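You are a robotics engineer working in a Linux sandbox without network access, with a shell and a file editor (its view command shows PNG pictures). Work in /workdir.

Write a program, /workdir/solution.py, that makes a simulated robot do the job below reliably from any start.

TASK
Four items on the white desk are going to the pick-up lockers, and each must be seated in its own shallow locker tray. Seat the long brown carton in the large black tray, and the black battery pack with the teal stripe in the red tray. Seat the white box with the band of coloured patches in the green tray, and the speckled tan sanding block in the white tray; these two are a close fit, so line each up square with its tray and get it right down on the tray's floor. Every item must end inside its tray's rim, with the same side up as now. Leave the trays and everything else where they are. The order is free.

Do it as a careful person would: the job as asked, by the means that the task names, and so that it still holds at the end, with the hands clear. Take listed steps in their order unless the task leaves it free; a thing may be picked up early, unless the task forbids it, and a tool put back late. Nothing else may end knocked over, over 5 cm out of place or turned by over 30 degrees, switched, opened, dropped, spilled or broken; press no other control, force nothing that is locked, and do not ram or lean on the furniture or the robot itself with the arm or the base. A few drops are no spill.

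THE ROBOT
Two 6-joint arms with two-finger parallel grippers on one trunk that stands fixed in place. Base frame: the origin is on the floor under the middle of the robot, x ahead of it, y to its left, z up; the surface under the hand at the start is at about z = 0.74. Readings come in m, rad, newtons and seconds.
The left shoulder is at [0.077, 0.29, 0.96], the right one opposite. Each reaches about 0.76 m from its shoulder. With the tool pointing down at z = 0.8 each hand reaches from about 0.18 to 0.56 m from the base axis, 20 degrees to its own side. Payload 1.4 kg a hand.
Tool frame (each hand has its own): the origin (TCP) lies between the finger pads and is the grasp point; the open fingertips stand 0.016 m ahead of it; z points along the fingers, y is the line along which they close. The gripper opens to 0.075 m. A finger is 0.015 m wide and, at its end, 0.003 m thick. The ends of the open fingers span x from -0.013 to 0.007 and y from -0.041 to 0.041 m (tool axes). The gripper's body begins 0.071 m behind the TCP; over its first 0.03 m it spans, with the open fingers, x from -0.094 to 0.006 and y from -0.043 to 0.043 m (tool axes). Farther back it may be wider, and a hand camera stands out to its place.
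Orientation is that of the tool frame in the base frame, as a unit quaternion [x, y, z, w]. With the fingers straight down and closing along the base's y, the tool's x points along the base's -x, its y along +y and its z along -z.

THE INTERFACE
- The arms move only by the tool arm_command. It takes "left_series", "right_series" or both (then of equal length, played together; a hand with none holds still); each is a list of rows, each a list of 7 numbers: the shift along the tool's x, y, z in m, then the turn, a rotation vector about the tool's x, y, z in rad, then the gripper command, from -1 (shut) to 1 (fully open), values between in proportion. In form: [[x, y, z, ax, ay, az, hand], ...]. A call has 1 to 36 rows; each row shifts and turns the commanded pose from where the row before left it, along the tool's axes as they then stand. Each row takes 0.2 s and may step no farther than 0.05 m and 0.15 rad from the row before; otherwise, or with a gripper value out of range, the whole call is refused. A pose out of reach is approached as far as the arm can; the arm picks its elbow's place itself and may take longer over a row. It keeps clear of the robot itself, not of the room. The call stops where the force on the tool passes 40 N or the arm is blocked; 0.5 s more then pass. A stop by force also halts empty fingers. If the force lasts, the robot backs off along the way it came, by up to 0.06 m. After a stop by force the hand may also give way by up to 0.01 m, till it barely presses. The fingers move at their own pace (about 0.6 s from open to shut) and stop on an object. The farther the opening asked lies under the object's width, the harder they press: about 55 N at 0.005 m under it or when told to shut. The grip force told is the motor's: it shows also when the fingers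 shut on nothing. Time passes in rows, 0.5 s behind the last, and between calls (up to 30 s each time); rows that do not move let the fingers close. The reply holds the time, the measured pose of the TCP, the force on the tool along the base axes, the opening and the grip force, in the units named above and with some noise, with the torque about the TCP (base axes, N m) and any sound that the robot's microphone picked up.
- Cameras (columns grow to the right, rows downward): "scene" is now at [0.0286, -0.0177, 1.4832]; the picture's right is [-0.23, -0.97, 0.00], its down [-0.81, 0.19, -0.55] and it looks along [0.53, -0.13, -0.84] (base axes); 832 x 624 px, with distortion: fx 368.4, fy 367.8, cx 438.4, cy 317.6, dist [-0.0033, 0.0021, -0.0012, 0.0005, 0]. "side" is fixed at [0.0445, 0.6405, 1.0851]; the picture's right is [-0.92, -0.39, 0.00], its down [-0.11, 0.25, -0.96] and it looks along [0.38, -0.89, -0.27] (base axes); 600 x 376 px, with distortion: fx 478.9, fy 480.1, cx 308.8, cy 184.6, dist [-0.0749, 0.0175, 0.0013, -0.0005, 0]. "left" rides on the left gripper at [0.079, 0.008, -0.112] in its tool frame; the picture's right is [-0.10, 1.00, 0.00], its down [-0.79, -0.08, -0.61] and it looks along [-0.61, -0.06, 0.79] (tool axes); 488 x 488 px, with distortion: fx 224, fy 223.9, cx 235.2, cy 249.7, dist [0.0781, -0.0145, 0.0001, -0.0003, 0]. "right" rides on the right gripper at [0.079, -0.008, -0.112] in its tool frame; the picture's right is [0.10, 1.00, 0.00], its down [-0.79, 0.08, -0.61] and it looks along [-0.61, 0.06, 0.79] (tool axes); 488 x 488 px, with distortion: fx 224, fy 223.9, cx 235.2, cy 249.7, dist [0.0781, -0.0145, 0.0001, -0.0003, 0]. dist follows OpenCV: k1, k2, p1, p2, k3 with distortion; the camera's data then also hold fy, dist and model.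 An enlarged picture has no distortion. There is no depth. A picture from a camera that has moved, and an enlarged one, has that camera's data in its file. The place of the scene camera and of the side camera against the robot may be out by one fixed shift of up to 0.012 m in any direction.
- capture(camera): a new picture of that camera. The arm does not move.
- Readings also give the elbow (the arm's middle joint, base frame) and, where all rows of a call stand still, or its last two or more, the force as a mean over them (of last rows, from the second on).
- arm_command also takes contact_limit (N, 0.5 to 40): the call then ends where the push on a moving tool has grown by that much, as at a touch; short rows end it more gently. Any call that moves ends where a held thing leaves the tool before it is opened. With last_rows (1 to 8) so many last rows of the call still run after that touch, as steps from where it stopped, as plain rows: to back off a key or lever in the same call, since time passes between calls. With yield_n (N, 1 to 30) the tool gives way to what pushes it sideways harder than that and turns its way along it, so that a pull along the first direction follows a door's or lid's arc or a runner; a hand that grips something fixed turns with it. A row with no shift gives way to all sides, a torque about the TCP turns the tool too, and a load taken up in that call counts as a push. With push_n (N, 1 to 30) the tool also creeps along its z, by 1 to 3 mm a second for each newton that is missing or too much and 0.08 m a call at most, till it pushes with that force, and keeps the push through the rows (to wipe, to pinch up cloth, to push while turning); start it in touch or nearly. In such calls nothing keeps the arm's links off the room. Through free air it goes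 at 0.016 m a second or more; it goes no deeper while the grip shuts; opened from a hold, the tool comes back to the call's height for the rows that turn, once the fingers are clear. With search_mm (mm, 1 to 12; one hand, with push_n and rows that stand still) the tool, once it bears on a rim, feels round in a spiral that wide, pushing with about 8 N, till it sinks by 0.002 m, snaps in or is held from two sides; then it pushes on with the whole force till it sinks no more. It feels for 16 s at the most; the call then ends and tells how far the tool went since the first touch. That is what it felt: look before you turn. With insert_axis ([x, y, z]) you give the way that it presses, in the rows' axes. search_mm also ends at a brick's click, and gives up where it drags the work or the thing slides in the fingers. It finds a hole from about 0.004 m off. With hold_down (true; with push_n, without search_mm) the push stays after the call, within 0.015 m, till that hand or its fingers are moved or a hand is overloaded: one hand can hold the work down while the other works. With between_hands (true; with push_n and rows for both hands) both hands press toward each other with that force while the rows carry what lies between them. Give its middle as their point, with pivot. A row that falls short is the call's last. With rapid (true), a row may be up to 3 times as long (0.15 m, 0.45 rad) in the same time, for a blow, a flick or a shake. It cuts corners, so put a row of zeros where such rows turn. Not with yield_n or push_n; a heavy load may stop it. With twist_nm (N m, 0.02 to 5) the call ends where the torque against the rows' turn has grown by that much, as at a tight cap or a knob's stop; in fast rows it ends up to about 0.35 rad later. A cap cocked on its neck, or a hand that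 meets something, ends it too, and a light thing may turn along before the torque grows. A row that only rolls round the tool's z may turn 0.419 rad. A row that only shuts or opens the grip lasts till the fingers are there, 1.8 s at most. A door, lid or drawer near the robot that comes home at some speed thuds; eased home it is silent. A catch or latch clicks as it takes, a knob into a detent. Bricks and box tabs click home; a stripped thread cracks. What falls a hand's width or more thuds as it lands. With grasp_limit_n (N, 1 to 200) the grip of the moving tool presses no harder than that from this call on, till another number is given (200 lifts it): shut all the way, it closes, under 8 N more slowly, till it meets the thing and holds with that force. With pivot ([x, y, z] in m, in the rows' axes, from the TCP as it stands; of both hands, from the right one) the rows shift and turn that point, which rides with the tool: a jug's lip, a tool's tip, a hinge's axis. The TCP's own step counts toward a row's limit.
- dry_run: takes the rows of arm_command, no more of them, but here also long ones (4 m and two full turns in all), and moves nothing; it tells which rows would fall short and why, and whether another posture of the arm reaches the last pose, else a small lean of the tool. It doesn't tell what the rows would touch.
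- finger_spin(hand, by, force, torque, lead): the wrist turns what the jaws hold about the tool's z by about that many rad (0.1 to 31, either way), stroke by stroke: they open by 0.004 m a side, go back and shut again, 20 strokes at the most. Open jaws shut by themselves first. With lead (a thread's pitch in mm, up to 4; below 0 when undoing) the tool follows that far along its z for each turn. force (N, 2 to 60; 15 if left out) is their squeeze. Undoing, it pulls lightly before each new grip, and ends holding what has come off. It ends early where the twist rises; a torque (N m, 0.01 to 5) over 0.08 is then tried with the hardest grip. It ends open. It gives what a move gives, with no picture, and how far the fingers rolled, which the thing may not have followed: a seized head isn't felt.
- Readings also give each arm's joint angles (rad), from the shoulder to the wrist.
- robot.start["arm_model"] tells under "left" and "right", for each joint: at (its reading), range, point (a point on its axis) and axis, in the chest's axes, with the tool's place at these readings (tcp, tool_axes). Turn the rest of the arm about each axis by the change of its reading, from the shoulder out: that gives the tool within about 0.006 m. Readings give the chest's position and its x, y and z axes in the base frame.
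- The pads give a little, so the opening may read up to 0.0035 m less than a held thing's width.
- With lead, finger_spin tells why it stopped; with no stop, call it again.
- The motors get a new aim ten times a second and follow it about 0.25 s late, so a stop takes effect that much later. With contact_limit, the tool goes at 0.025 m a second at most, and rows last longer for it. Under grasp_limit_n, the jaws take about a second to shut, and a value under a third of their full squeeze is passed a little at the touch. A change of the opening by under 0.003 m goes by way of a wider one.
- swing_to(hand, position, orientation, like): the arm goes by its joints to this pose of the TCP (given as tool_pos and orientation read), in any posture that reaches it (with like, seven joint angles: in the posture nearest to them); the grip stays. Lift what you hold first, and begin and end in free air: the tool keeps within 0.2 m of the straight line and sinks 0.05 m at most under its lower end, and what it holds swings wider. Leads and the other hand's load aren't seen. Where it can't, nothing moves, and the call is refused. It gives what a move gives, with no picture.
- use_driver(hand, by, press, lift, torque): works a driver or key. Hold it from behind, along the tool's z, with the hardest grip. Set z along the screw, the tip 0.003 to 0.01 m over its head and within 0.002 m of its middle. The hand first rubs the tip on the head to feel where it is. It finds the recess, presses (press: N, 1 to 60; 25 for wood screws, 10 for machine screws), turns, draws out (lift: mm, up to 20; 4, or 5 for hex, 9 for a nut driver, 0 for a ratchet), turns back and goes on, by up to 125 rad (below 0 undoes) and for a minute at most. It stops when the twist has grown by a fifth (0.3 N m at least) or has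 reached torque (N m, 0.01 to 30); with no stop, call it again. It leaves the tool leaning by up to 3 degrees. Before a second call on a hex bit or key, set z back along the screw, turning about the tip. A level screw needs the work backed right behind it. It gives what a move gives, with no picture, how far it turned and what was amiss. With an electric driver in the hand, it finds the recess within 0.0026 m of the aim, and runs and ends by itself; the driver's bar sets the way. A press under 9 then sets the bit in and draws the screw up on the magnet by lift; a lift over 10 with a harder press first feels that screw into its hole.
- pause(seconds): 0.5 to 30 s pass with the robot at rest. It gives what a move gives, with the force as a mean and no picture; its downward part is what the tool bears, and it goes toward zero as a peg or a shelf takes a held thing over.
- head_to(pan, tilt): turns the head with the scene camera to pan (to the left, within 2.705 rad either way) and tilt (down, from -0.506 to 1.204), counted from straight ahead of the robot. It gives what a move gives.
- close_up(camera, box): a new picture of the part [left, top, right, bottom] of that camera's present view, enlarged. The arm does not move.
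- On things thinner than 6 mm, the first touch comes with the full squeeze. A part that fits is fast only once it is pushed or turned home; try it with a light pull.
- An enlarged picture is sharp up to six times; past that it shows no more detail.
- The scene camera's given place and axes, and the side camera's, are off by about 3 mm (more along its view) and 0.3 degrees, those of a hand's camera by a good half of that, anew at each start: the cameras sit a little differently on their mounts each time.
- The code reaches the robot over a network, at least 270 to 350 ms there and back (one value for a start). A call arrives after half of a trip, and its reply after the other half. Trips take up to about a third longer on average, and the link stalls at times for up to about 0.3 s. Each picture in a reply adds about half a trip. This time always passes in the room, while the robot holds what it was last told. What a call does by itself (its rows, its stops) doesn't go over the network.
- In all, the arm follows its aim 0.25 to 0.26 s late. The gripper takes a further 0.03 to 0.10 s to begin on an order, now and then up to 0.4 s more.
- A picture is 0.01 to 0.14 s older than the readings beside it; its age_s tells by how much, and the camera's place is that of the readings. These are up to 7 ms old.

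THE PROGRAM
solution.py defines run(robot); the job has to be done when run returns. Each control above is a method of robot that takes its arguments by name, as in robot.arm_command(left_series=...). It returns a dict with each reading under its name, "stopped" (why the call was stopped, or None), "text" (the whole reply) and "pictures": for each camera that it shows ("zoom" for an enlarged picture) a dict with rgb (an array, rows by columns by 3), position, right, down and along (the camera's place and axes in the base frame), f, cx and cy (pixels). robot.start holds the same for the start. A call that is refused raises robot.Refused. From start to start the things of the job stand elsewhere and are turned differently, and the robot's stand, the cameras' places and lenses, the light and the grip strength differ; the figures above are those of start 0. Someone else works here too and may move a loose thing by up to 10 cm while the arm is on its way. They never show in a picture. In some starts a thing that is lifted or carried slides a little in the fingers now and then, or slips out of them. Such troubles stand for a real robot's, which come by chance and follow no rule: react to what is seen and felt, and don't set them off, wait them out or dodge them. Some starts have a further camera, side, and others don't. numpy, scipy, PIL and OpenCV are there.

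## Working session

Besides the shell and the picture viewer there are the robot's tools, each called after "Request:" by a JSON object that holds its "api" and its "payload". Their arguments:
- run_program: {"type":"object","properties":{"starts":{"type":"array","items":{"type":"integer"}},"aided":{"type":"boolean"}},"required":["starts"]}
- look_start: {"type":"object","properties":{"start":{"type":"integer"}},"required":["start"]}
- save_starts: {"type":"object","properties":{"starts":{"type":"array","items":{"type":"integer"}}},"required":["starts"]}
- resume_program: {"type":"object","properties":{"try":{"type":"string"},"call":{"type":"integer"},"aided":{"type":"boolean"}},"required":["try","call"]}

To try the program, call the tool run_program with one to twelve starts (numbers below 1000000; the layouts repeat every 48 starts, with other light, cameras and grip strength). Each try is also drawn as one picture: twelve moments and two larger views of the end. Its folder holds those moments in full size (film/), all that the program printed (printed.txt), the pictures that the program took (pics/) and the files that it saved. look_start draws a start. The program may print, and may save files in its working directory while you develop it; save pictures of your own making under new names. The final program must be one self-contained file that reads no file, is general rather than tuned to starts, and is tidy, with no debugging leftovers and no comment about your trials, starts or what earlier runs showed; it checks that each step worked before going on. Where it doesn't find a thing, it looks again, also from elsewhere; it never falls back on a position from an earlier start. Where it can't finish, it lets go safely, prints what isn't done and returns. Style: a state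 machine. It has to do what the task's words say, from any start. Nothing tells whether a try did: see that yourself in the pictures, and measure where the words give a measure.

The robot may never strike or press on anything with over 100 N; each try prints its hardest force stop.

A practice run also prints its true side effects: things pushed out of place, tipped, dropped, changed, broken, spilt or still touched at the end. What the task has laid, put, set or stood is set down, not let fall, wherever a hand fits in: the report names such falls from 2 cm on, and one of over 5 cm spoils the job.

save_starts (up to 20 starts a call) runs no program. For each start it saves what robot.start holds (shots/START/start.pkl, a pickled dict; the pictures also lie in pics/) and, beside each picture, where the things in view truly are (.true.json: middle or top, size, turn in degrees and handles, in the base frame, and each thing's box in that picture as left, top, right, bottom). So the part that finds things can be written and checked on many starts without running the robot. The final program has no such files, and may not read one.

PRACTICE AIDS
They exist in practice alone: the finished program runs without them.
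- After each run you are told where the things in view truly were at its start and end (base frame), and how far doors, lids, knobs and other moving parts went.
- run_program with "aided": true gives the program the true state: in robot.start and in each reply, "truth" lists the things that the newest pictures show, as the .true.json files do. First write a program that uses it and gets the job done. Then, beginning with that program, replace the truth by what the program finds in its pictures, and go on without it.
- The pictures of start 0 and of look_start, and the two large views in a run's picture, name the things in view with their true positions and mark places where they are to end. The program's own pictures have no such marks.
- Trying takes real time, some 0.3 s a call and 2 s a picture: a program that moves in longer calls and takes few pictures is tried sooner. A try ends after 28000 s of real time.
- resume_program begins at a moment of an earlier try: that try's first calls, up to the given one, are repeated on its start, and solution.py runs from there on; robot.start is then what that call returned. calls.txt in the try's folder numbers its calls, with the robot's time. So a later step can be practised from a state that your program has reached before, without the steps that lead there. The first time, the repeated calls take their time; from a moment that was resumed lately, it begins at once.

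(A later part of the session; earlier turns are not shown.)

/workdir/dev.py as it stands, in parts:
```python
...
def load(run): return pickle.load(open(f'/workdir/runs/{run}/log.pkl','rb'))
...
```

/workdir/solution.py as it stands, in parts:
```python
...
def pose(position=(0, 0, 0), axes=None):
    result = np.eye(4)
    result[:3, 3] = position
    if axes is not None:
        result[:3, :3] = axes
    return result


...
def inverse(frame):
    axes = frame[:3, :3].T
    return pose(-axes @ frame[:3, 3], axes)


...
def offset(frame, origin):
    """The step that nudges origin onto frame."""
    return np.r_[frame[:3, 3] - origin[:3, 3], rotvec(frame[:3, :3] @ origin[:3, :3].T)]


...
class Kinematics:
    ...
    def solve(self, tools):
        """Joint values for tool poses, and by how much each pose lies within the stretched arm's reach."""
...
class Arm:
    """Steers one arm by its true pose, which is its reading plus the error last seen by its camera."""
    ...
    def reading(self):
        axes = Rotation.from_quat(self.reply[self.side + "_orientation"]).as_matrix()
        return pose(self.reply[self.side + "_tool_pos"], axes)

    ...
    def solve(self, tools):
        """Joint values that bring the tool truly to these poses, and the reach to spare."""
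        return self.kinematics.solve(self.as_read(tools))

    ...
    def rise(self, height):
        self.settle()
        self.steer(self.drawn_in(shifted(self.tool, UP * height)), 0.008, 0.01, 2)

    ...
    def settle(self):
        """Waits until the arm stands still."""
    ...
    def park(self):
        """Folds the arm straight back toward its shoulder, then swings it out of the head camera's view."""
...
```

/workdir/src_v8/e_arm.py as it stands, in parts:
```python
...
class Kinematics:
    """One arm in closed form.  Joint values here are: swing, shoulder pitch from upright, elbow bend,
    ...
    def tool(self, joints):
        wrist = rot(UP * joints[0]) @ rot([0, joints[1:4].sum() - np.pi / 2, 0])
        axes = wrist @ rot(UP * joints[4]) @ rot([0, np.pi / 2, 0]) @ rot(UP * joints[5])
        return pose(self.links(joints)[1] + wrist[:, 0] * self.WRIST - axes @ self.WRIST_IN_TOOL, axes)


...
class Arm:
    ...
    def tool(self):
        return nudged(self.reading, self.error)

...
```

```bash
cd /workdir && ls -la src && cmp solution.py final_021.py; cp -r src src_v8; grep -n "def look" -A 52 src/h_job.py | head -70
```

```text
total 120
drwxr-xr-x  2 agent agent  4096 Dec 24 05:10 .
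drwxr-xr-x 15 agent agent  4096 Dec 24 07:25 ..
-rw-r--r--  1 agent agent  4910 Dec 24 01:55 a_head.py
-rw-r--r--  1 agent agent 20070 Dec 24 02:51 b_vision.py
-rw-r--r--  1 agent agent  5930 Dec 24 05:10 c_survey.py
-rw-r--r--  1 agent agent  1831 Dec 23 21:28 d_hand.py
-rw-r--r--  1 agent agent 11592 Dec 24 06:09 e_arm.py
-rw-r--r--  1 agent agent 10220 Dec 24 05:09 f_desk.py
-rw-r--r--  1 agent agent 14034 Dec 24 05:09 g_plan.py
-rw-r--r--  1 agent agent 20888 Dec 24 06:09 h_job.py
-rw-r--r--  1 agent agent  7211 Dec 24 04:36 z_dev.py
68:    def look(self, arm, focus=None):
69-        """Updates the arm's error, the hold and the map from a hand picture.  Returns the names of the things
70-        that are not where the map has them.  focus is a thing that is sought anew near its place."""
71-        view, desk, held = arm.picture(), self.desk, {}
72-        if self.hold is not None:
73-            held[self.move.name] = self.item_in_hand(view)
74-            self.hold = inverse(held[self.move.name])
75-            hide(view, [corners_of(self.move.name, held[self.move.name])], 0.006)
76-        hide_fingers(view, arm.opening)
77-        way = (0.3, 1.0) if arm.last_seen is None else gap(arm.reading, arm.last_seen)
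78-        deviation = spread(min(0.008, 0.0015 + 0.025 * way[0]), min(2.5, 0.4 + 5 * way[0] + way[1]))
79-        sighting = desk.locate_hand(view, arm.tool, deviation, held)
80-        arm.located, fits = sighting.quality > 0.33, sighting.fits
81-        if arm.located:
82-            arm.error, arm.last_seen = offset(sighting.tool, arm.reading), arm.reading
83-            desk.things.update(sighting.things)
84-        desk.things.update({name: arm.tool @ frame for name, frame in held.items()})
85-        if focus in fits:
86-            frame, fit = settle_on_edges(view, arm.tool, focus, desk.things[focus], desk.freedom(focus, 0.005, 3),
87-                                         without(desk.things, focus))
88-            if fit.edges > max(0.45, fits[focus].edges + 0.04) and fit.count > 12:
89-                desk.things[focus], fits[focus] = frame, fit
90-        return {name for name, fit in fits.items() if fit.count > (8 if name == focus else 25)
91-                and fit.score < 0.7 * Desk.LEAST_SCORE[name]} - self.hard_to_see
92-
93-    def item_in_hand(self, view):
94-        """The gripped item's pose in the tool's axes.  It may have slid down or turned between the fingers,
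95-        or sit askew; such poses are tried when the expected one fits poorly, and must fit clearly better."""
96-        name, to_tool = self.move.name, inverse(self.move.arm.tool)
97-        others = {other: to_tool @ frame for other, frame in without(self.desk.things, name).items()}
98-        expected, near, far = inverse(self.hold), spread(0.001, 0.7), spread((0.004, 0.0015, 0.004), (2.5, 4, 2.5))
99-
100-        def best_of(starts):
101-            frame, _ = max((settle_on_edges(view, pose(), name, start, far, others) for start in starts),
102-                           key=lambda found: found[1].certainty)
103-            return settle_on_edges(view, pose(), name, frame, 2 * near, others)
104-
105-        best, to_beat = expected, 0.35
106-        for frame, fit in (settle_on_edges(view, pose(), name, expected, near, others), best_of([expected])):
107-            if fit.edges > to_beat:
108-                best, to_beat = frame, fit.edges + 0.06
109-        if to_beat < 0.61:
110-            slides = [shifted(turned(pitch=swivel) @ expected, -drop * to_tool[:3, 2])
111-                      for drop in (0.0, 0.011, 0.022, 0.033) for swivel in (0, -11, 11)]
112-            twists = [turned(roll, 0, yaw) @ expected for roll, yaw in itertools.product(range(-14, 15, 7), repeat=2)]
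113-            frame, fit = best_of(slides + twists)
114-            if fit.certainty > max(to_beat, 0.48):
115-                best = frame
116-        return best
117-
118-    def hand_view(self, arm):
119-        view = arm.picture()
120-        hide_fingers(view, arm.opening)
```

```bash
cd /workdir && awk '/\] grasp battery/{c++} c>=1' runs/023_start84/out.txt | head -130 | cut -c1-220
```

```text
[294 t=495] grasp battery
   width 0.0617 36.9
[296 t=498] lift battery
        mv 3 [-4.1 -2.1 22. ] miss [ -3.5  -1.8 -17.2]mm [-0.7  1.5 -0.1]d sag [-0.   1.9 -3.5  2.4 -0.  -0.4] F [8.5, 4.8, -3.6]
        mv 2 [ 3.5  1.8 17.2] miss [ -6.5  -3.6 -15.6]mm [-1.1  2.4 -0.1]d sag [-0.   0.1 -2.5  1.6 -0.  -0.4] F [2.9, 1.1, -4.6]
   look#52 q=0.38 err [-6.9  6.  -0.9]mm [-1.5 -1.1 -0.7]d reay:0.49/17
      lag [11.8  4.7 34.7] F [2.9, 1.1, -4.6] w 0.059 hold [-30.3  -1.1  40.1] d [ 0.5 -1.1 -0.2]mm [-8.3  2.5  1.6]d
[302 t=506] route battery
        mv 3 [-0.1 -0.1 27.5] miss [ -8.8  -4.  -18.8]mm [-1.6  3.   0. ]d sag [-0.  -0.7 -2.4 -0.3 -0.1 -0.5] F [2.5, 2.1, -5.4]
        mv 3 [ 8.8  4.  18.8] miss [-0.8 -1.8  0.5]mm [-0.2  0.2 -0.1]d sag [-0.  -1.8 -2.4 -2.3 -0.1 -0.5] F [2.3, 1.4, -5.6]
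        mv 2 [-29.3 -13.6  -1.1] miss [2.6 1.  5.4]mm [ 0.2 -0.2  0.3]d sag [-0.  -1.8 -2.7 -2.3 -0.1 -0.5] F [6.8, 2.6, -5.0]
   look#53 q=0.49 err [-8.5  3.1  0.1]mm [-1.6 -0.6 -0.7]d reay:0.55/39
      lag [16.2 10.  49.5] F [6.8, 2.6, -5.0] w 0.0584 hold [-30.   -1.3  40.2] d [ 0.4 -0.1  0. ]mm [ 1.1 -0.6  0.4]d
        mv 2 [-31.1 -13.6  -6.9] miss [0.9 0.9 1.4]mm [ 0.1 -0.   0. ]d sag [ 0.1 -1.8 -1.5 -3.2 -0.5 -0.4] F [7.0, 4.0, -5.3]
   look#54 q=0.61 err [-12.1   3.2   1.7]mm [-1.7 -0.4 -0.7]d reay:0.66/56
      lag [16.   9.8 46.2] F [7.0, 4.0, -5.3] w 0.0584 hold [-29.8  -1.3  40.1] d [ 0.2 -0.1 -0. ]mm [ 0.2 -0.4  0.4]d
        mv 2 [-27.  -17.1  -3.7] miss [0.  0.7 2. ]mm [ 0.1 -0.1  0.3]d sag [ 0.1 -1.9 -1.  -3.6 -0.5 -0.4] F [5.2, 2.3, -5.1]
   look#55 q=0.67 err [-16.2   3.8   3.1]mm [-1.6 -0.3 -0.7]d reay:0.71/75
      lag [16.3  9.5 42.5] F [5.2, 2.3, -5.1] w 0.0584 hold [-30.   -1.4  40.1] d [-0.2 -0.1  0. ]mm [ 0.  -0.6  0.3]d
        mv 2 [-25.5 -18.1  -4. ] miss [1.  1.1 2.9]mm [ 0.3 -0.3 -0.2]d sag [ 0.1 -1.9 -1.  -3.6 -0.8 -0.2] F [5.2, 2.3, -5.1]
   look#56 q=0.65 err [-16.    6.7   1.9]mm [-2.1 -0.4 -1. ]d reay:0.68/99
      lag [15.8  8.6 40. ] F [5.2, 2.3, -5.1] w 0.0584 hold [-30.3  -1.4  40.2] d [-0.3 -0.   0. ]mm [ 0.1 -0.6  0.2]d
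        mv 1 [-16.  -12.4  -2.1] miss [ 0.1 -0.7  2. ]mm [-0.1 -0.3  0. ]d sag [ 0.1 -1.9 -0.9 -3.6 -0.8 -0.2] F [4.0, 2.6, -5.0]
   look#57 q=0.64 err [-10.6   7.5   3.3]mm [-2.   0.1 -0.4]d reay:0.67/115
      lag [17.8  6.4 39. ] F [4.0, 2.6, -5.0] w 0.0582 hold [-30.5  -1.5  40.2] d [-0.2 -0.1  0. ]mm [ 0.1 -0.5  0.2]d
        mv 1 [-20.3  -8.5  -3.6] miss [0.9 0.2 2.1]mm [ 0.4 -0.3 -0.2]d sag [ 0.1 -1.9 -0.9 -3.6 -0.8 -0. ] F [3.8, 1.4, -5.3]
[323 t=540] align battery
   look#58 q=0.64 err [-10.7   5.4   3.6]mm [-1.9 -0.  -0.5]d reay:0.67/102
      lag [15.4  9.3 37.6] F [3.8, 1.4, -5.3] w 0.0582 hold [-30.4  -1.4  40.2] d [ 0.1  0.  -0. ]mm [ 0.1 -0.4  0.1]d
        mv 4 [ -0.8   1.6 -19.5] miss [-0.3  0.7  5.9]mm [ 0.5 -0.4 -0.3]d sag [ 0.1 -1.9 -0.9 -3.6 -0.8 -0. ] F [-0.7, 0.5, -0.3]
        mv 1 [ 0.3 -0.7 -5.9] miss [0.3 0.6 2.7]mm [ 0.3 -0.6 -0.1]d sag [ 0.  -1.  -0.9 -3.6 -0.6 -0.4] F [-4.2, -1.1, 0.2]
        mv 1 [-0.3 -0.6 -2.7] miss [1.8 1.1 2.6]mm [ 0.4 -0.6  0.1]d sag [-0.1 -0.7 -1.2 -3.3 -0.4 -0.5] F [-3.3, -1.2, 0.0]
   look#59 q=0.65 err [-10.6   6.4   3.1]mm [-1.6 -0.4 -0.3]d reay:0.69/101
      lag [14.5  4.2 17.4] F [-3.3, -1.2, 0.0] w 0.0569 hold [-31.1  -2.3  37.4] d [-0.7 -0.9 -2.7]mm [  7.  -12.1  -0.6]d
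[334 t=557] recover battery
[335 t=558] back_off battery
        mv 3 [ 0.   0.  27.9] miss [-13.6  -7.1 -29.3]mm [-2.3  4.6 -0.1]d sag [ 0.   0.   0.  -0.4  0.   0. ] F [2.1, 1.5, -6.0]
        mv 4 [13.6  7.1 29.3] miss [-7.1 -2.5 -7.7]mm [-0.7  1.9 -0.1]d sag [ 0.  -1.7 -0.2 -2.5 -0.1  0. ] F [0.4, 0.9, -5.3]
   look#60 q=0.66 err [-8.8  5.8  0.8]mm [-1.8 -0.3 -0.9]d reay:0.69/119
      lag [18.8  7.6 42.7] F [0.4, 0.9, -5.3] w 0.0568 hold [-31.4  -2.   37.1] d [-0.3  0.3 -0.3]mm [ 0.1 -0.5  0.3]d
[340 t=565] route battery
        mv 1 [0.  0.  5.1] miss [2.4 1.1 4.6]mm [ 0.5 -0.9  0.1]d sag [ 0.  -1.7 -1.  -4.  -0.1 -0.3] F [2.3, 1.1, -5.7]
        mv 1 [-2.4 -1.1 -4.6] miss [-0.1 -0.5  0.7]mm [-0.1  0.1 -0.1]d sag [ 0.  -1.7 -1.  -3.1 -0.1 -0.4] F [1.9, 1.0, -4.5]
        mv 3 [ 7.6  4.1 -8.6] miss [-1.1  1.2 -0.4]mm [-0.5  0.7  0.2]d sag [ 0.  -1.7 -1.  -3.1 -0.1 -0.4] F [0.3, 0.5, 0.3]
[346 t=574] align battery
   look#61 q=0.67 err [-7.2  5.7  0.6]mm [-1.6 -0.4 -0.7]d reay:0.72/64
      lag [12.3  3.  26.6] F [0.3, 0.5, 0.3] w 0.0567 hold [-31.6  -2.   37. ] d [-0.2  0.  -0.1]mm [ 0.3 -0.1  0.5]d
        mv 5 [ -0.6  -1.1 -25.6] miss [ 0.8  2.6 17.8]mm [ 0.1 -0.6  0.3]d sag [-0.2 -1.2 -0.8 -4.6 -0.1 -0.2] F [-9.8, -4.5, 18.0]
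   STOPPED 350 stopped in row 3 (right hand): the force on the tool passed its limit at 40 N (the readings are from after the stop); the commanded pose is now the measured one t: 579.4
left_tool_pos: [0.2195, 0.3014, 1.0619]
left_orientation: [0.001, 0.922, -0.002, 0.387]
left_wrist_force: [0.2, -0.1, -0.5]
left_ft_torque: [0.0, 0.04, 0.02]
left_grip_width: 0.075
left_grip_force: 0.1
left_joint angles: [-0.021, -0.918, 0.0, 2.133, 1.133, 1.553, -0.016]
left_elbow: [-0.130
[350 t=579] recover battery
[351 t=581] back_off battery
        mv 2 [ 0.   0.  19.3] miss [ -9.7  -5.8 -27.9]mm [-1.9  3.4 -0.2]d sag [-0.1  0.7 -0.3 -0.3 -0.1 -0.1] F [2.6, 1.5, -6.2]
        mv 4 [ 9.7  5.8 27.9] miss [-5.5 -2.4 -7.9]mm [-0.7  1.7  0.2]d sag [-0.1 -1.7 -0.3 -0.6 -0.1 -0.1] F [1.8, 1.2, -6.0]
   look#62 q=0.64 err [-8.1  5.6  0.9]mm [-1.7 -0.2 -0.8]d reay:0.67/105
      lag [14.4  8.2 37.3] F [1.8, 1.2, -6.0] w 0.0567 hold [-31.2  -1.8  37.2] d [0.5 0.2 0.2]mm [-0.2 -0.2  0.5]d
[356 t=587] route battery
        mv 2 [ 8.1 -0.3 -1.1] miss [-1.8 -3.4 -4.3]mm [-0.4  1.1 -0.3]d sag [-0.1 -1.7 -1.  -2.  -0.1 -0.1] F [-0.8, -0.2, -0.6]
[358 t=591] align battery
   look#63 q=0.67 err [-7.   5.5  0.5]mm [-1.6 -0.4 -0.7]d reay:0.72/64
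      lag [11.9  4.8 26.2] F [-0.8, -0.2, -0.6] w 0.0567 hold [-31.4  -1.9  37.2] d [-0.2 -0.1 -0.1]mm [-0.  -0.1  0.2]d
[362 t=595] recover battery
[363 t=597] put_back battery
[363 t=597] route battery
        mv 1 [0.  0.  8.9] miss [ -4.6  -3.1 -12.2]mm [-0.8  1.2 -0. ]d sag [ 0.   0.   0.  -0.3  0.   0. ] F [2.5, 2.0, -4.9]
        mv 2 [ 4.6  3.1 12.2] miss [ -6.6  -4.5 -14.8]mm [-1.1  2.6 -0.1]d sag [ 0.  -1.1  0.  -0.1  0.   0. ] F [1.3, 1.6, -6.4]
        mv 1 [20.  11.6 14.7] miss [-4.4 -2.1 -4.5]mm [-0.5  1.  -0.1]d sag [ 0.1 -1.7 -0.5 -1.2 -0.1  0. ] F [-2.6, -0.8, 0.4]
   look#64 q=0.68 err [-5.9  5.2 -0.1]mm [-1.6 -0.6 -0.6]d reay:0.74/54
      lag [12.3  6.2 23.2] F [-2.6, -0.8, 0.4] w 0.0566 hold [-30.7  -1.5  37.5] d [0.7 0.4 0.3]mm [-0.3 -0.   0.4]d
        mv 2 [30.1 16.7  5.1] miss [ 0.3 -2.  -2. ]mm [-0.4  0.5 -0.3]d sag [ 0.1 -1.5 -1.3 -1.4 -0.  -0. ] F [-4.7, -1.0, -0.6]
   look#65 q=0.70 err [-4.4  5.8 -0.6]mm [-1.7 -0.5 -0.3]d reay:0.78/40
      lag [10.9  6.9 24.1] F [-4.7, -1.0, -0.6] w 0.0566 hold [-30.6  -1.2  37.6] d [0.2 0.3 0.1]mm [-0.4 -0.3  0.4]d
        mv 2 [25.1 15.6  2.5] miss [-0.4 -0.5 -0.9]mm [-0.   0.4 -0.2]d sag [ 0.1 -1.4 -1.3 -1.7  0.1 -0. ] F [-4.6, -2.3, -1.0]
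   look#66 q=0.66 err [-3.6  6.5 -1.4]mm [-1.8 -0.5 -0.1]d reay:0.75/36
      lag [11.5  5.5 25. ] F [-4.6, -2.3, -1.0] w 0.0566 hold [-30.6  -1.3  37.6] d [-0.1 -0.1 -0. ]mm [-0.   0.   0.5]d
        mv 2 [26.5 14.1  1.6] miss [-1.8 -1.1 -2.1]mm [-0.3  0.7  0. ]d sag [ 0.1 -1.4 -1.3 -1.7  0.1 -0.2] F [-5.8, -2.4, -0.6]
   look#67 q=0.63 err [-3.7  6.4 -1.6]mm [-1.6 -0.5 -0.2]d reay:0.73/30
      lag [12.3  5.7 26.1] F [-5.8, -2.4, -0.6] w 0.0566 hold [-30.4  -1.1  37.7] d [0.3 0.1 0.1]mm [-0.1 -0.   0.3]d
        mv 2 [28.9 15.4  2.3] miss [-0.9 -1.2 -1.2]mm [-0.2  0.6 -0.4]d sag [ 0.1 -1.1 -1.5 -1.8  0.1 -0.2] F [-7.0, -1.5, -1.1]
   look#68 q=0.54 err [-4.2  7.2 -1.6]mm [-1.3 -0.5 -0.2]d reay:0.65/23
      lag [11.7  5.7 26. ] F [-7.0, -1.5, -1.1] w 0.0566 hold [-30.5  -1.3  37.7] d [-0.1 -0.2 -0.1]mm [0.2 0.1 0.1]d
        mv 2 [28.3 14.6  1.1] miss [-1.5 -1.7 -2.3]mm [-0.4  0.3  0.3]d sag [ 0.1 -0.9 -1.6 -2.1  0.5 -0.4] F [-7.3, -2.3, -0.6]
   look#69 q=0.37 err [-4.7  7.2 -2.5]mm [-1.3 -0.7 -0.3]d reay:0.59/8
      lag [11.5  6.4 26.9] F [-7.3, -2.3, -0.6] w 0.0566 hold [-30.9  -1.5  37.5] d [-0.4 -0.2 -0.1]mm [ 0.1  0.1 -0.2]d
        mv 1 [15.5  8.9  3.2] miss [ 0.1  0.2 -1.8]mm [-0.1  0.3  0.3]d sag [ 0.1 -0.7 -2.2 -2.1  0.5 -0.4] F [-3.1, -0.1, -0.2]
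[388 t=632] align battery
   look#70 q=0.00 err [-4.7  7.2 -2.5]mm [-1.3 -0.7 -0.3]d 
      lag [10.5  5.1 28.9] F [-3.1, -0.1, -0.2] w 0.0564 hold [-31.1  -1.5  37.5] d [-0.2 -0.  -0.1]mm [ 0.2  0.1 -0.5]d
        mv 4 [  0.    0.3 -23.9] miss [ 5.2  2.7 19.4]mm [ 0.6 -1.1  0.2]d sag [ 0.1 -0.7 -2.2 -2.1  0.5 -0.3] F [-7.9, -2.5, 5.6]
        mv 4 [ -5.2  -2.7 -19.4] miss [ 5.3  2.7 18.7]mm [ 0.6 -1.2  0.2]d sag [ 0.1  0.4 -1.6 -3.3  0.5 -0.3] F [-7.5, -3.0, 8.9]
        mv 4 [ -5.3  -2.7 -18.7] miss [ 5.2  2.9 17.9]mm [ 0.6 -1.3  0.2]d sag [ 0.1  1.4 -0.3 -4.3  0.3 -0.3] F [-3.5, -1.3, 11.8]
   look#71 q=0.00 err [-4.7  7.2 -2.5]mm [-1.3 -0.7 -0.3]d 
      lag [ -4.   -2.2 -27. ] F [-3.5, -1.3, 11.8] w 0.0564 hold [-31.1  -1.5  37.5] d [-0.1 -0.   0. ]mm [ 0.3  0.  -0.3]d
        mv 4 [ -5.2  -2.9 -17.9] miss [ 4.6  2.4 19.2]mm [ 0.8 -2.  -0.1]d sag [ 0.1  2.3  1.  -4.9  0.  -0.3] F [-1.7, -1.2, 13.8]
[401 t=650] recover battery
[402 t=651] put_back battery
[402 t=651] route battery
        mv 2 [ 0.   0.  18.9] miss [ -7.2  -3.8 -25.6]mm [-1.3  3.  -0.1]d sag [ 0.   0.   0.  -0.2  0.   0. ] F [7.7, 4.6, -5.5]
        mv 3 [ 7.2  3.8 25.6] miss [ -7.1  -3.2 -21.1]mm [-1.3  2.8 -0.2]d sag [ 0.  -1.2 -0.1 -0.8  0.   0. ] F [3.6, 1.5, -6.1]
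        mv 2 [ 0.8  3.1 20.7] miss [-1.7 -0.8 -4.3]mm [ 0.   0.5 -0.1]d sag [ 0.  -1.8 -1.1 -2.4  0.   0. ] F [1.9, 0.6, -6.1]
[409 t=661] align battery
   look#72 q=0.00 err [-4.7  7.2 -2.5]mm [-1.3 -0.7 -0.3]d 
      lag [12.   8.3 54.8] F [1.9, 0.6, -6.1] w 0.0564 hold [-31.3  -1.5  37.5] d [-0.1  0.1  0. ]mm [ 0.1 -0.  -0.3]d
        mv 6 [  1.5   0.7 -35.7] miss [ 3.8  0.7 18.7]mm [ 0.2 -0.7 -0.1]d sag [ 0.  -1.9 -1.6 -2.2  0.  -0.2] F [-9.4, -4.6, 2.2]
        mv 4 [ -3.8  -0.7 -18.7] miss [ 5.2  1.7 19.6]mm [ 0.6 -1.5 -0.2]d sag [ 0.1 -0.2 -1.6 -3.5  0.  -0.2] F [-10.3, -5.3, 7.6]
        mv 4 [ -5.2  -1.7 -19.6] miss [ 5.6  2.4 18.9]mm [ 0.6 -1.5  0. ]d sag [ 0.1  1.2 -1.1 -3.8  0.1 -0.2] F [-9.7, -4.8, 10.9]
   look#73 q=0.00 err [-4.7  7.2 -2.5]mm [-1.3 -0.7 -0.3]d 
      lag [ -3.5   2.9 -20.5] F [-9.7, -4.8, 10.9] w 0.0563 hold [-31.2  -1.5  37.5] d [ 0.  -0.1 -0. ]mm [ 0.2 -0.  -0.3]d
        mv 4 [ -5.5  -2.4 -18.9] miss [ 5.7  1.7 17.9]mm [ 0.4 -1.6  0.1]d sag [ 0.1  2.2  0.1 -4.4  0.1 -0.2] F [-8.6, -5.4, 14.7]
        mv 4 [ -5.7  -1.7 -17.9] miss [ 5.4  1.7 17.2]mm [ 0.6 -1.5  0.1]d sag [ 0.1  3.1  1.1 -4.7  0.1  0. ] F [-4.8, -3.7, 17.7]
        mv 4 [ -5.4  -1.7 -17.2] miss [ 5.   1.3 17.4]mm [ 0.7 -1.8 -0. ]d sag [ 0.2  4.   2.  -4.9  0.1  0.2] F [-2.9, -3.0, 18.8]
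   look#74 q=0.00 err [-4.7  7.2 -2.5]mm [-1.3 -0.7 -0.3]d 
      lag [-21.6  -4.  -72. ] F [-2.9, -3.0, 18.8] w 0.0563 hold [-31.4  -1.6  37.4] d [-0.1 -0.  -0.1]mm [ 0.1 -0.1 -0.4]d
[428 t=688] recover battery
[429 t=689] set_down_here battery
   STOPPED 430 stopped in row 3 (right hand): the force on the tool changed by as much as was asked; the commanded pose now lies on the row's line, as far along as the tool got t: 690.4
left_tool_pos: [0.2195, 0.3014, 1.0619]
left_orientation: [0.001, 0.922, -0.002, 0.387]
left_wrist_force: [-0.4, 0.3, -0.5]
left_ft_torque: [0.01, 0.01, 0.0]
left_grip_width: 0.075
left_grip_force: 0.2
left_joint angles: [-0.023, -0.918, 0.0, 2.133, 1.133, 1.552, -0.016]
```

```bash
cd /workdir && sed -n '270,292p' runs/023_start67/calls.txt | cut -c1-420; export OMP_NUM_THREADS=1; python - <<'E'
from dev import *
np.set_printoptions(precision=1,suppress=True)
K=Kinematics((0,0,0)); rows=[]
for f in sorted(glob.glob('runs/0*/moves.pkl')):
    if int(f.split('/')[1][:3])<15: continue
    for m in pickle.load(open(f,'rb')):
        lag=(K.tool(m['c1'])-K.tool(m['q1']))[:3,3]*1000; rows.append((f.split('/')[1],m['t'],m['held'],lag,m['F'],K.tool(m['q1'])[2,3]))
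for held in(0,1):
    z=np.array([r[3][2] for r in rows if r[2]==held]); print(held,len(z),np.percentile(z,[0,0.1,0.5,1,2,5,50,99]))
import collections
D=collections.defaultdict(list)
for r in rows:
    if r[3][2]<-17: D[r[0]].append(f"{r[1]:.0f}{'H' if r[2] else 'e'}:{r[3][2]:.0f}/F{r[4][2]:.0f}")
for k,v in D.items(): print(k,*v[:12])
s=pickle.load(open('shots/13/start.pkl','rb')); print(s['arm_model']['left']['range'])
E
```

```text
270 407.3 s pause
271 408.7 s pause
272 410.1 s pause
273 410.4 s close_up
274 415.2 s arm_command
275 416.5 s pause
276 417.9 s pause
277 419.1 s arm_command
278 420.5 s pause
279 421.6 s arm_command
280 422.8 s arm_command
281 424.1 s pause
282 425.4 s arm_command
283 426.7 s pause
284 427.7 s arm_command
285 429.1 s pause
286 430.1 s arm_command
287 431.5 s pause
288 432.6 s arm_command
289 433.9 s pause
290 435.0 s arm_command
291 436.3 s pause
292 437.4 s arm_command
0 1587 [-12.9 -12.6 -11.6 -10.8 -10.1  -8.8  -1.8  14.9]
1 2340 [-104.6  -84.8  -63.5  -40.7  -25.7   -3.8   10.8   48.2]
017_start30 418H:-26/F8 443H:-21/F7 449H:-27/F8 470H:-25/F7 648H:-17/F6 650H:-20/F5 654H:-22/F7 656H:-23/F6 658H:-25/F8 678H:-19/F7 681H:-40/F9 704H:-25/F7
023_start67 253H:-22/F11 280H:-18/F7 284H:-27/F11 290H:-26/F8 293H:-23/F7 297H:-19/F6 307H:-33/F8 310H:-37/F10 315H:-40/F11 324H:-54/F16 332H:-67/F20 336H:-25/F7
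023_start84 642H:-27/F12 646H:-46/F14 671H:-20/F11 676H:-38/F15 680H:-55/F18 683H:-72/F19 876H:-20/F16 928H:-34/F9 931H:-57/F12 935H:-76/F16 960H:-22/F7 963H:-50/F10
[[-2.58309, 3.01942], [-1.53589, 2.05949], [0.0, 0.0], [0.03491, 3.05433], [-1.53589, 1.53589], [0.03491, 3.10669], [-2.05949, 2.05949]]
```

```bash
cd /workdir && cat src/[a-y]_*.py > solution.py && cat >> solution.py <<'E'


def run(robot):
    np.set_printoptions(precision=3, suppress=True, linewidth=200)
    robot.pause(seconds=0.5)
    start = dict(robot.start)
    a, b = robot.capture(camera='left'), robot.pause(seconds=0.5)
    class R: pass
    r = R(); r.start = {**start, **b, 'pictures': a['pictures']}
    for k in 'arm_command pause close_up swing_to dry_run'.split(): setattr(r, k, getattr(robot, k))
    arm = Arm(r, 'left')
    def tell(tag):
        print(tag, arm.reply['left_joint angles'], arm.kinematics.solve(arm.reading)[0], arm.reading[:3, 3], arm.reply['left_wrist_force'], [(k, v) for k, v in arm.reply.items() if 'reach' in k], 'cmd', arm.kinematics.solve(arm.command)[0])
    tell('start')
    for k in range(3):
        arm.reply = robot.arm_command(left_series=[[0, 0, 0, 0, 0, 0, 1]]); arm.settled = False; tell('zero'); arm.settle(); tell(' settled')
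    for k in range(2):
        try:
            arm.rise(0.05)
        except Halted as e: print('halted', e)
        tell('rise'); arm.settle(); tell(' settled')
    try:
        arm.park()
    except Halted as e: print('halted', e)
    tell('park')
E
```

```text
(no output)
```

Request:
{"api": "resume_program", "payload": {"try": "023_start67", "call": 283, "aided": true}}

```text
start 67: the program ran to its end; ended at 445 s after 16 calls; force stops 0; side effects: bearing tray was pushed out of place; picture: runs/024_start67/film.png
truly, at the start (base frame, m): small carton middle [0.376, -0.151, 0.766], turned -176.0 degrees; scrap tray top [0.41, -0.278, 0.744], turned 16.0 degrees; box of colour swatches middle [0.495, -0.038, 0.762], turned 170.0 degrees; pass tray top [0.365, -0.015, 0.744], turned -3.0 degrees; sanding block middle [0.617, 0.11, 0.755], turned -91.0 degrees; bearing tray top [0.37, 0.095, 0.744], turned 0.0 degrees; battery pack middle [0.685, -0.058, 0.765], turned -117.0 degrees; reject tray top [0.61, -0.197, 0.744], turned 14.0 degrees; bearing tray middle [0.37, 0.095, 0.748], turned 0.0 degrees; pass tray middle [0.365, -0.015, 0.748], turned -3.0 degrees; printed feather ornament middle [0.467, 0.277, 0.804], turned -30.0 degrees; scrap tray middle [0.41, -0.278, 0.75], turned 16.0 degrees; computer mouse middle [0.515, 0.35, 0.763], turned -65.0 degrees; reject tray middle [0.61, -0.197, 0.748], turned 14.0 degrees; hair spray can middle [0.485, 0.45, 0.855], turned -82.0 degrees
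truly, at the end (base frame, m): small carton middle [0.376, -0.151, 0.766], turned -176.0 degrees; scrap tray top [0.41, -0.278, 0.744], turned 16.0 degrees; box of colour swatches middle [0.365, -0.014, 0.766], turned 177.0 degrees; pass tray top [0.365, -0.015, 0.744], turned -3.0 degrees; sanding block middle [0.349, 0.101, 0.771], turned -173.0 degrees; bearing tray top [0.309, 0.108, 0.744], turned 5.0 degrees; battery pack middle [0.685, -0.058, 0.765], turned -117.0 degrees; reject tray top [0.61, -0.197, 0.744], turned 14.0 degrees; bearing tray middle [0.309, 0.108, 0.748], turned 5.0 degrees; pass tray middle [0.365, -0.015, 0.748], turned -3.0 degrees; printed feather ornament middle [0.467, 0.277, 0.804], turned -30.0 degrees; computer mouse middle [0.515, 0.35, 0.763], turned -65.0 degrees; left tent flap middle [0.361, -0.627, 1.138], turned to 0.0 degrees (shut 0.0, open 88.0); scrap tray middle [0.41, -0.278, 0.75], turned 16.0 degrees; hair spray can middle [0.485, 0.45, 0.855], turned -82.0 degrees; reject tray middle [0.61, -0.197, 0.748], turned 14.0 degrees
truly, parts that move: left tent flap turns from 0 (shut) to 88 (open) degrees: 0 at the start, 0 to 0 on the way, 0 at the end; table lamp switch turns from -19 (shut) to 19 (open) degrees: 19 at the start, 19 to 19 on the way, 19 at the end
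0.366  1.276  0.876  1.568 -0.392 -0.244] [0.362 0.105 0.788] [-8.2, 2.7, 3.0] [] cmd [-0.366  1.276  0.876  1.568 -0.392 -0.244]
 settled [0.367, 1.274, 0.0, 0.881, 1.564, 1.18, 0.246] [-0.366  1.277  0.875  1.569 -0.392 -0.244] [0.362 0.105 0.788] [-8.0, 3.1, 3.3] [] cmd [-0.366  1.276  0.876  1.568 -0.392 -0.244]
zero [0.367, 1.274, 0.0, 0.881, 1.564, 1.18, 0.246] [-0.366  1.277  0.875  1.569 -0.392 -0.244] [0.362 0.105 0.788] [-8.3, 2.4, 3.1] [] cmd [-0.366  1.276  0.876  1.568 -0.392 -0.244]
 settled [0.367, 1.274, 0.0, 0.881, 1.564, 1.18, 0.244] [-0.366  1.277  0.875  1.568 -0.392 -0.244] [0.362 0.105 0.788] [-8.2, 2.6, 3.1] [] cmd [-0.366  1.276  0.876  1.568 -0.392 -0.244]
zero [0.367, 1.274, 0.0, 0.881, 1.564, 1.18, 0.244] [-0.366  1.277  0.875  1.568 -0.392 -0.244] [0.362 0.105 0.788] [-7.9, 2.5, 2.6] [] cmd [-0.366  1.276  0.876  1.568 -0.392 -0.244]
 settled [0.367, 1.274, 0.0, 0.881, 1.564, 1.18, 0.244] [-0.366  1.278  0.873  1.569 -0.392 -0.244] [0.363 0.105 0.788] [-7.3, 1.9, 1.9] [] cmd [-0.366  1.276  0.876  1.568 -0.392 -0.244]
halted out of reach
rise [0.367, 1.276, 0.0, 0.88, 1.562, 1.18, 0.244] [-0.366  1.274  0.881  1.563 -0.391 -0.244] [0.362 0.106 0.787] [-6.8, 1.5, 3.1] [('left hand out of reach, approached as far as the arm can', 'row 1 (row 1: joint 4 at its end (1 is at the shoulder); short by 0.007 m and 0.017 rad)')] cmd [-0.366  1.274  0.881  1.563 -0.391 -0.244]
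 settled [0.367, 1.276, 0.0, 0.88, 1.562, 1.18, 0.244] [-0.366  1.275  0.881  1.563 -0.391 -0.244] [0.362 0.106 0.787] [-6.8, 2.3, 2.5] [] cmd [-0.366  1.274  0.881  1.563 -0.391 -0.244]
halted out of reach
rise [0.367, 1.276, 0.0, 0.88, 1.562, 1.18, 0.244] [-0.366  1.275  0.88   1.563 -0.391 -0.244] [0.362 0.106 0.787] [-7.3, 1.8, 2.4] [('left hand out of reach, approached as far as the arm can', 'row 1 (row 1: joint 4 at its end (1 is at the shoulder); short by 0.015 m and 0.07 rad)')] cmd [-0.366  1.275  0.88   1.563 -0.391 -0.244]
 settled [0.367, 1.276, 0.0, 0.88, 1.562, 1.18, 0.244] [-0.366  1.275  0.88   1.563 -0.391 -0.244] [0.362 0.106 0.787] [-5.8, 2.6, 2.6] [] cmd [-0.366  1.275  0.88   1.563 -0.391 -0.244]
halted out of reach
park [0.367, 1.276, 0.0, 0.88, 1.562, 1.18, 0.244] [-0.366  1.275  0.88   1.563 -0.391 -0.244] [0.362 0.106 0.787] [-6.2, 1.8, 2.8] [('left hand out of reach, approached as far as the arm can', 'row 1 (row 1: joint 4 at its end (1 is at the shoulder); short by 0.027 m and 0.105 rad)')] cmd [-0.366  1.275  0.88   1.563 -0.391 -0.244]
```

```bash
cd /workdir && cat src/[a-y]_*.py > solution.py && cat >> solution.py <<'E'


def run(robot):
    np.set_printoptions(precision=3, suppress=True, linewidth=200)
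    robot.pause(seconds=0.5)
    start = dict(robot.start)
    a, b = robot.capture(camera='left'), robot.pause(seconds=0.5)
    class R: pass
    r = R(); r.start = {**start, **b, 'pictures': a['pictures']}
    for k in 'arm_command pause close_up swing_to dry_run'.split(): setattr(r, k, getattr(robot, k))
    arm = Arm(r, 'left')
    out = open('out.txt', 'w')
    def P(*a): print(*a, file=out, flush=True)
    def tell(tag):
        P(tag, arm.reply['left_joint angles'], arm.reading[:3, 3], arm.reply['left_wrist_force'], [(k, v) for k, v in arm.reply.items() if 'reach' in k])
    tell('start')
    q = arm.kinematics.solve(arm.reading)[0]
    for d in (0, -0.02, -0.04, -0.06, -0.08, -0.1, -0.15, -0.2):
        row = [*offset(inverse(arm.reading) @ arm.kinematics.tool(q + [0, 0, 0, d, 0, 0]), pose()).tolist(), 1]
        P('dry', d, robot.dry_run(left_series=[row])['text'][:250].replace('\n', ' '))
    try:
        arm.rise(0.05)
    except Halted as e: P('halted', e)
    P(arm.reply['text'])
    for d in (0, -0.02, -0.04, -0.06, -0.08, -0.1, -0.15, -0.2):
        row = [*offset(inverse(arm.reading) @ arm.kinematics.tool(q + [0, 0, 0, d, 0, 0]), pose()).tolist(), 1]
        P('dry', d, robot.dry_run(left_series=[row])['text'][:250].replace('\n', ' '))
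    goal = arm.kinematics.tool(q + [0, -0.25, 0, -0.15, 0, 0])
    P('goal', goal[:3, 3])
    try:
        arm.reply = robot.swing_to(hand='left', position=goal[:3, 3].tolist(), orientation=Rotation.from_matrix(goal[:3, :3]).as_quat().tolist(), like=arm.reply['left_joint angles'])
        P(arm.reply['text'][:200]); arm.settled = False; arm.settle(); tell('swung'); arm.command = goal
        arm.park(); tell('park')
    except (robot.Refused, Halted) as e: P('refused', e)
E
```

```text
(no output)
```

Request:
{"api": "resume_program", "payload": {"try": "023_start67", "call": 283, "aided": true}}

```text
start 67: the program ran to its end; ended at 454 s after 29 calls; force stops 0; side effects: bearing tray was pushed out of place; picture: runs/025_start67/film.png
truly, at the start (base frame, m): small carton middle [0.376, -0.151, 0.766], turned -176.0 degrees; scrap tray top [0.41, -0.278, 0.744], turned 16.0 degrees; box of colour swatches middle [0.495, -0.038, 0.762], turned 170.0 degrees; pass tray top [0.365, -0.015, 0.744], turned -3.0 degrees; sanding block middle [0.617, 0.11, 0.755], turned -91.0 degrees; bearing tray top [0.37, 0.095, 0.744], turned 0.0 degrees; battery pack middle [0.685, -0.058, 0.765], turned -117.0 degrees; reject tray top [0.61, -0.197, 0.744], turned 14.0 degrees; bearing tray middle [0.37, 0.095, 0.748], turned 0.0 degrees; pass tray middle [0.365, -0.015, 0.748], turned -3.0 degrees; printed feather ornament middle [0.467, 0.277, 0.804], turned -30.0 degrees; scrap tray middle [0.41, -0.278, 0.75], turned 16.0 degrees; computer mouse middle [0.515, 0.35, 0.763], turned -65.0 degrees; reject tray middle [0.61, -0.197, 0.748], turned 14.0 degrees; hair spray can middle [0.485, 0.45, 0.855], turned -82.0 degrees
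truly, at the end (base frame, m): small carton middle [0.376, -0.151, 0.766], turned -176.0 degrees; scrap tray top [0.41, -0.278, 0.744], turned 16.0 degrees; box of colour swatches middle [0.365, -0.014, 0.766], turned 177.0 degrees; pass tray top [0.365, -0.015, 0.744], turned -3.0 degrees; sanding block middle [0.357, 0.093, 0.771], turned 175.0 degrees; bearing tray top [0.309, 0.108, 0.744], turned 5.0 degrees; battery pack middle [0.685, -0.058, 0.765], turned -117.0 degrees; reject tray top [0.61, -0.197, 0.744], turned 14.0 degrees; hair spray can cap middle [0.485, 0.45, 0.963], turned -82.0 degrees; left tent flap middle [0.361, -0.627, 1.138], turned to 0.0 degrees (shut 0.0, open 88.0); scrap tray middle [0.41, -0.278, 0.75], turned 16.0 degrees; printed feather ornament middle [0.467, 0.277, 0.804], turned -30.0 degrees; hair spray can middle [0.485, 0.45, 0.855], turned -82.0 degrees; bearing tray middle [0.309, 0.108, 0.748], turned 5.0 degrees; computer mouse middle [0.515, 0.35, 0.763], turned -65.0 degrees; pass tray middle [0.365, -0.015, 0.748], turned -3.0 degrees
truly, parts that move: left tent flap turns from 0 (shut) to 88 (open) degrees: 0 at the start, 0 to 0 on the way, 0 at the end
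```

```bash
cd /workdir && cat $(ls -d runs/*_start67 | tail -1)/out.txt | cut -c1-330
```

```text
start [0.367, 1.274, 0.0, 0.883, 1.564, 1.18, 0.246] [0.362 0.105 0.788] [-8.1, 2.5, 3.1] []
dry 0 every row is in reach
dry -0.02 left hand would fall short: row 1 (row 1: joint 4 at its end (1 is at the shoulder); short by 0.004 m and 0.017 rad; no clear posture reaches the last pose from here; it does with the tool turned by [0.14, -0.192, -0.087] rad about the base axes)
dry -0.04 left hand would fall short: row 1 (row 1: joint 4 at its end (1 is at the shoulder); short by 0.009 m and 0.035 rad; no clear posture reaches the last pose from here; it does with the tool turned by [-0.209, 0.017, 0.157] rad about the base axes)
dry -0.06 left hand would fall short: row 1 (row 1: joint 4 at its end (1 is at the shoulder); short by 0.013 m and 0.052 rad; no clear posture reaches the last pose from here; it does with the tool turned by [-0.209, 0.035, 0.157] rad about the base axes)
dry -0.08 left hand would fall short: row 1 (row 1: joint 4 at its end (1 is at the shoulder); short by 0.018 m and 0.087 rad; no clear posture reaches the last pose from here; it does with the tool turned by [-0.209, 0.035, 0.157] rad about the base axes)
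dry -0.1 left hand would fall short: row 1 (row 1: joint 4 at its end (1 is at the shoulder); short by 0.023 m and 0.105 rad; no clear posture reaches the last pose from here; it does with the tool turned by [-0.209, 0.035, 0.157] rad about the base axes)
dry -0.15 left hand would fall short: row 1 (row 1: joint 4 at its end (1 is at the shoulder); short by 0.034 m and 0.157 rad; no clear posture reaches the last pose from here; it does with the tool turned by [-0.209, 0.035, 0.14] rad about the base axes)
dry -0.2 left hand would fall short: row 1 (row 1: joint 4 at its end (1 is at the shoulder); short by 0.045 m and 0.209 rad; no clear posture reaches the last pose from here; it does with the tool turned by [-0.227, 0.035, 0.122] rad about the base axes)
halted out of reach
t: 437.3
left_tool_pos: [0.3626, 0.1052, 0.7878]
left_orientation: [0.002, 0.942, -0.094, -0.323]
left_wrist_force: [-7.3, 2.7, 2.9]
left_ft_torque: [0.03, 0.1, 0.09]
left_grip_width: 0.0746
left_grip_force: 0.0
left_joint angles: [0.367, 1.274, 0.0, 0.881, 1.564, 1.18, 0.244]
left_elbow: [0.3141, 0.2021, 1.0369]
left hand out of reach, approached as far as the arm can: row 1 (row 1: joint 4 at its end (1 is at the shoulder); short by 0.006 m and 0.017 rad)
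right_tool_pos: [0.2191, -0.3006, 1.063]
right_orientation: [-0.002, 0.922, 0.001, 0.388]
right_wrist_force: [0.1, 0.7, -0.2]
right_ft_torque: [0.01, 0.01, -0.01]
right_grip_width: 0.0746
right_grip_force: 0.0
right_joint angles: [-0.019, -0.922, 0.0, 2.131, 1.134, 1.553, -0.016]
right_elbow: [-0.13, -0.2959, 1.12]
left joints allow a turn about the tool's z of: [0.0, 0.0]
chest position: [-0.0002, -0.0, 0.9597]
chest axes: [[1.0, 0.0, 0.0], [0.0, 1.0, 0.0], [0.0, 0.0, 1.0]]
head pan, tilt: [0.0, 1.019]
dry 0 every row is in reach
dry -0.02 left hand would fall short: row 1 (row 1: joint 4 at its end (1 is at the shoulder); short by 0.004 m and 0.017 rad; no clear posture reaches the last pose from here; it does with the tool turned by [-0.192, 0.017, 0.175] rad about the base axes)
dry -0.04 left hand would fall short: row 1 (row 1: joint 4 at its end (1 is at the shoulder); short by 0.008 m and 0.035 rad; no clear posture reaches the last pose from here; it does with the tool turned by [-0.209, 0.017, 0.157] rad about the base axes)
dry -0.06 left hand would fall short: row 1 (row 1: joint 4 at its end (1 is at the shoulder); short by 0.013 m and 0.052 rad; no clear posture reaches the last pose from here; it does with the tool turned by [-0.209, 0.035, 0.157] rad about the base axes)
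dry -0.08 left hand would fall short: row 1 (row 1: joint 4 at its end (1 is at the shoulder); short by 0.017 m and 0.087 rad; no clear posture reaches the last pose from here; it does with the tool turned by [-0.209, 0.035, 0.157] rad about the base axes)
dry -0.1 left hand would fall short: row 1 (row 1: joint 4 at its end (1 is at the shoulder); short by 0.022 m and 0.105 rad; no clear posture reaches the last pose from here; it does with the tool turned by [-0.209, 0.035, 0.157] rad about the base axes)
dry -0.15 left hand would fall short: row 1 (row 1: joint 4 at its end (1 is at the shoulder); short by 0.033 m and 0.157 rad; no clear posture reaches the last pose from here; it does with the tool turned by [-0.209, 0.035, 0.14] rad about the base axes)
dry -0.2 left hand would fall short: row 1 (row 1: joint 4 at its end (1 is at the shoulder); short by 0.045 m and 0.209 rad; no clear posture reaches the last pose from here; it does with the tool turned by [-0.227, 0.035, 0.122] rad about the base axes)
goal [0.421 0.083 0.861]
t: 441.3
left_tool_pos: [0.4218, 0.0826, 0.8613]
left_orientation: [0.043, 0.976, -0.159, -0.141]
left_wrist_force: [3.4, 0.4, 0.9]
left_ft_torque: [-0.02, 0.02, -0.05]
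left_grip_width: 0.0746
left_gr
swung [0.367, 1.026, 0.0, 0.878, 1.415, 1.18, 0.243] [0.422 0.083 0.861] [2.0, 0.2, 0.1] []
park [-0.003, -0.927, 0.0, 2.119, 1.127, 1.58, 0.002] [0.221 0.302 1.069] [0.0, -2.7, 1.0] []
```

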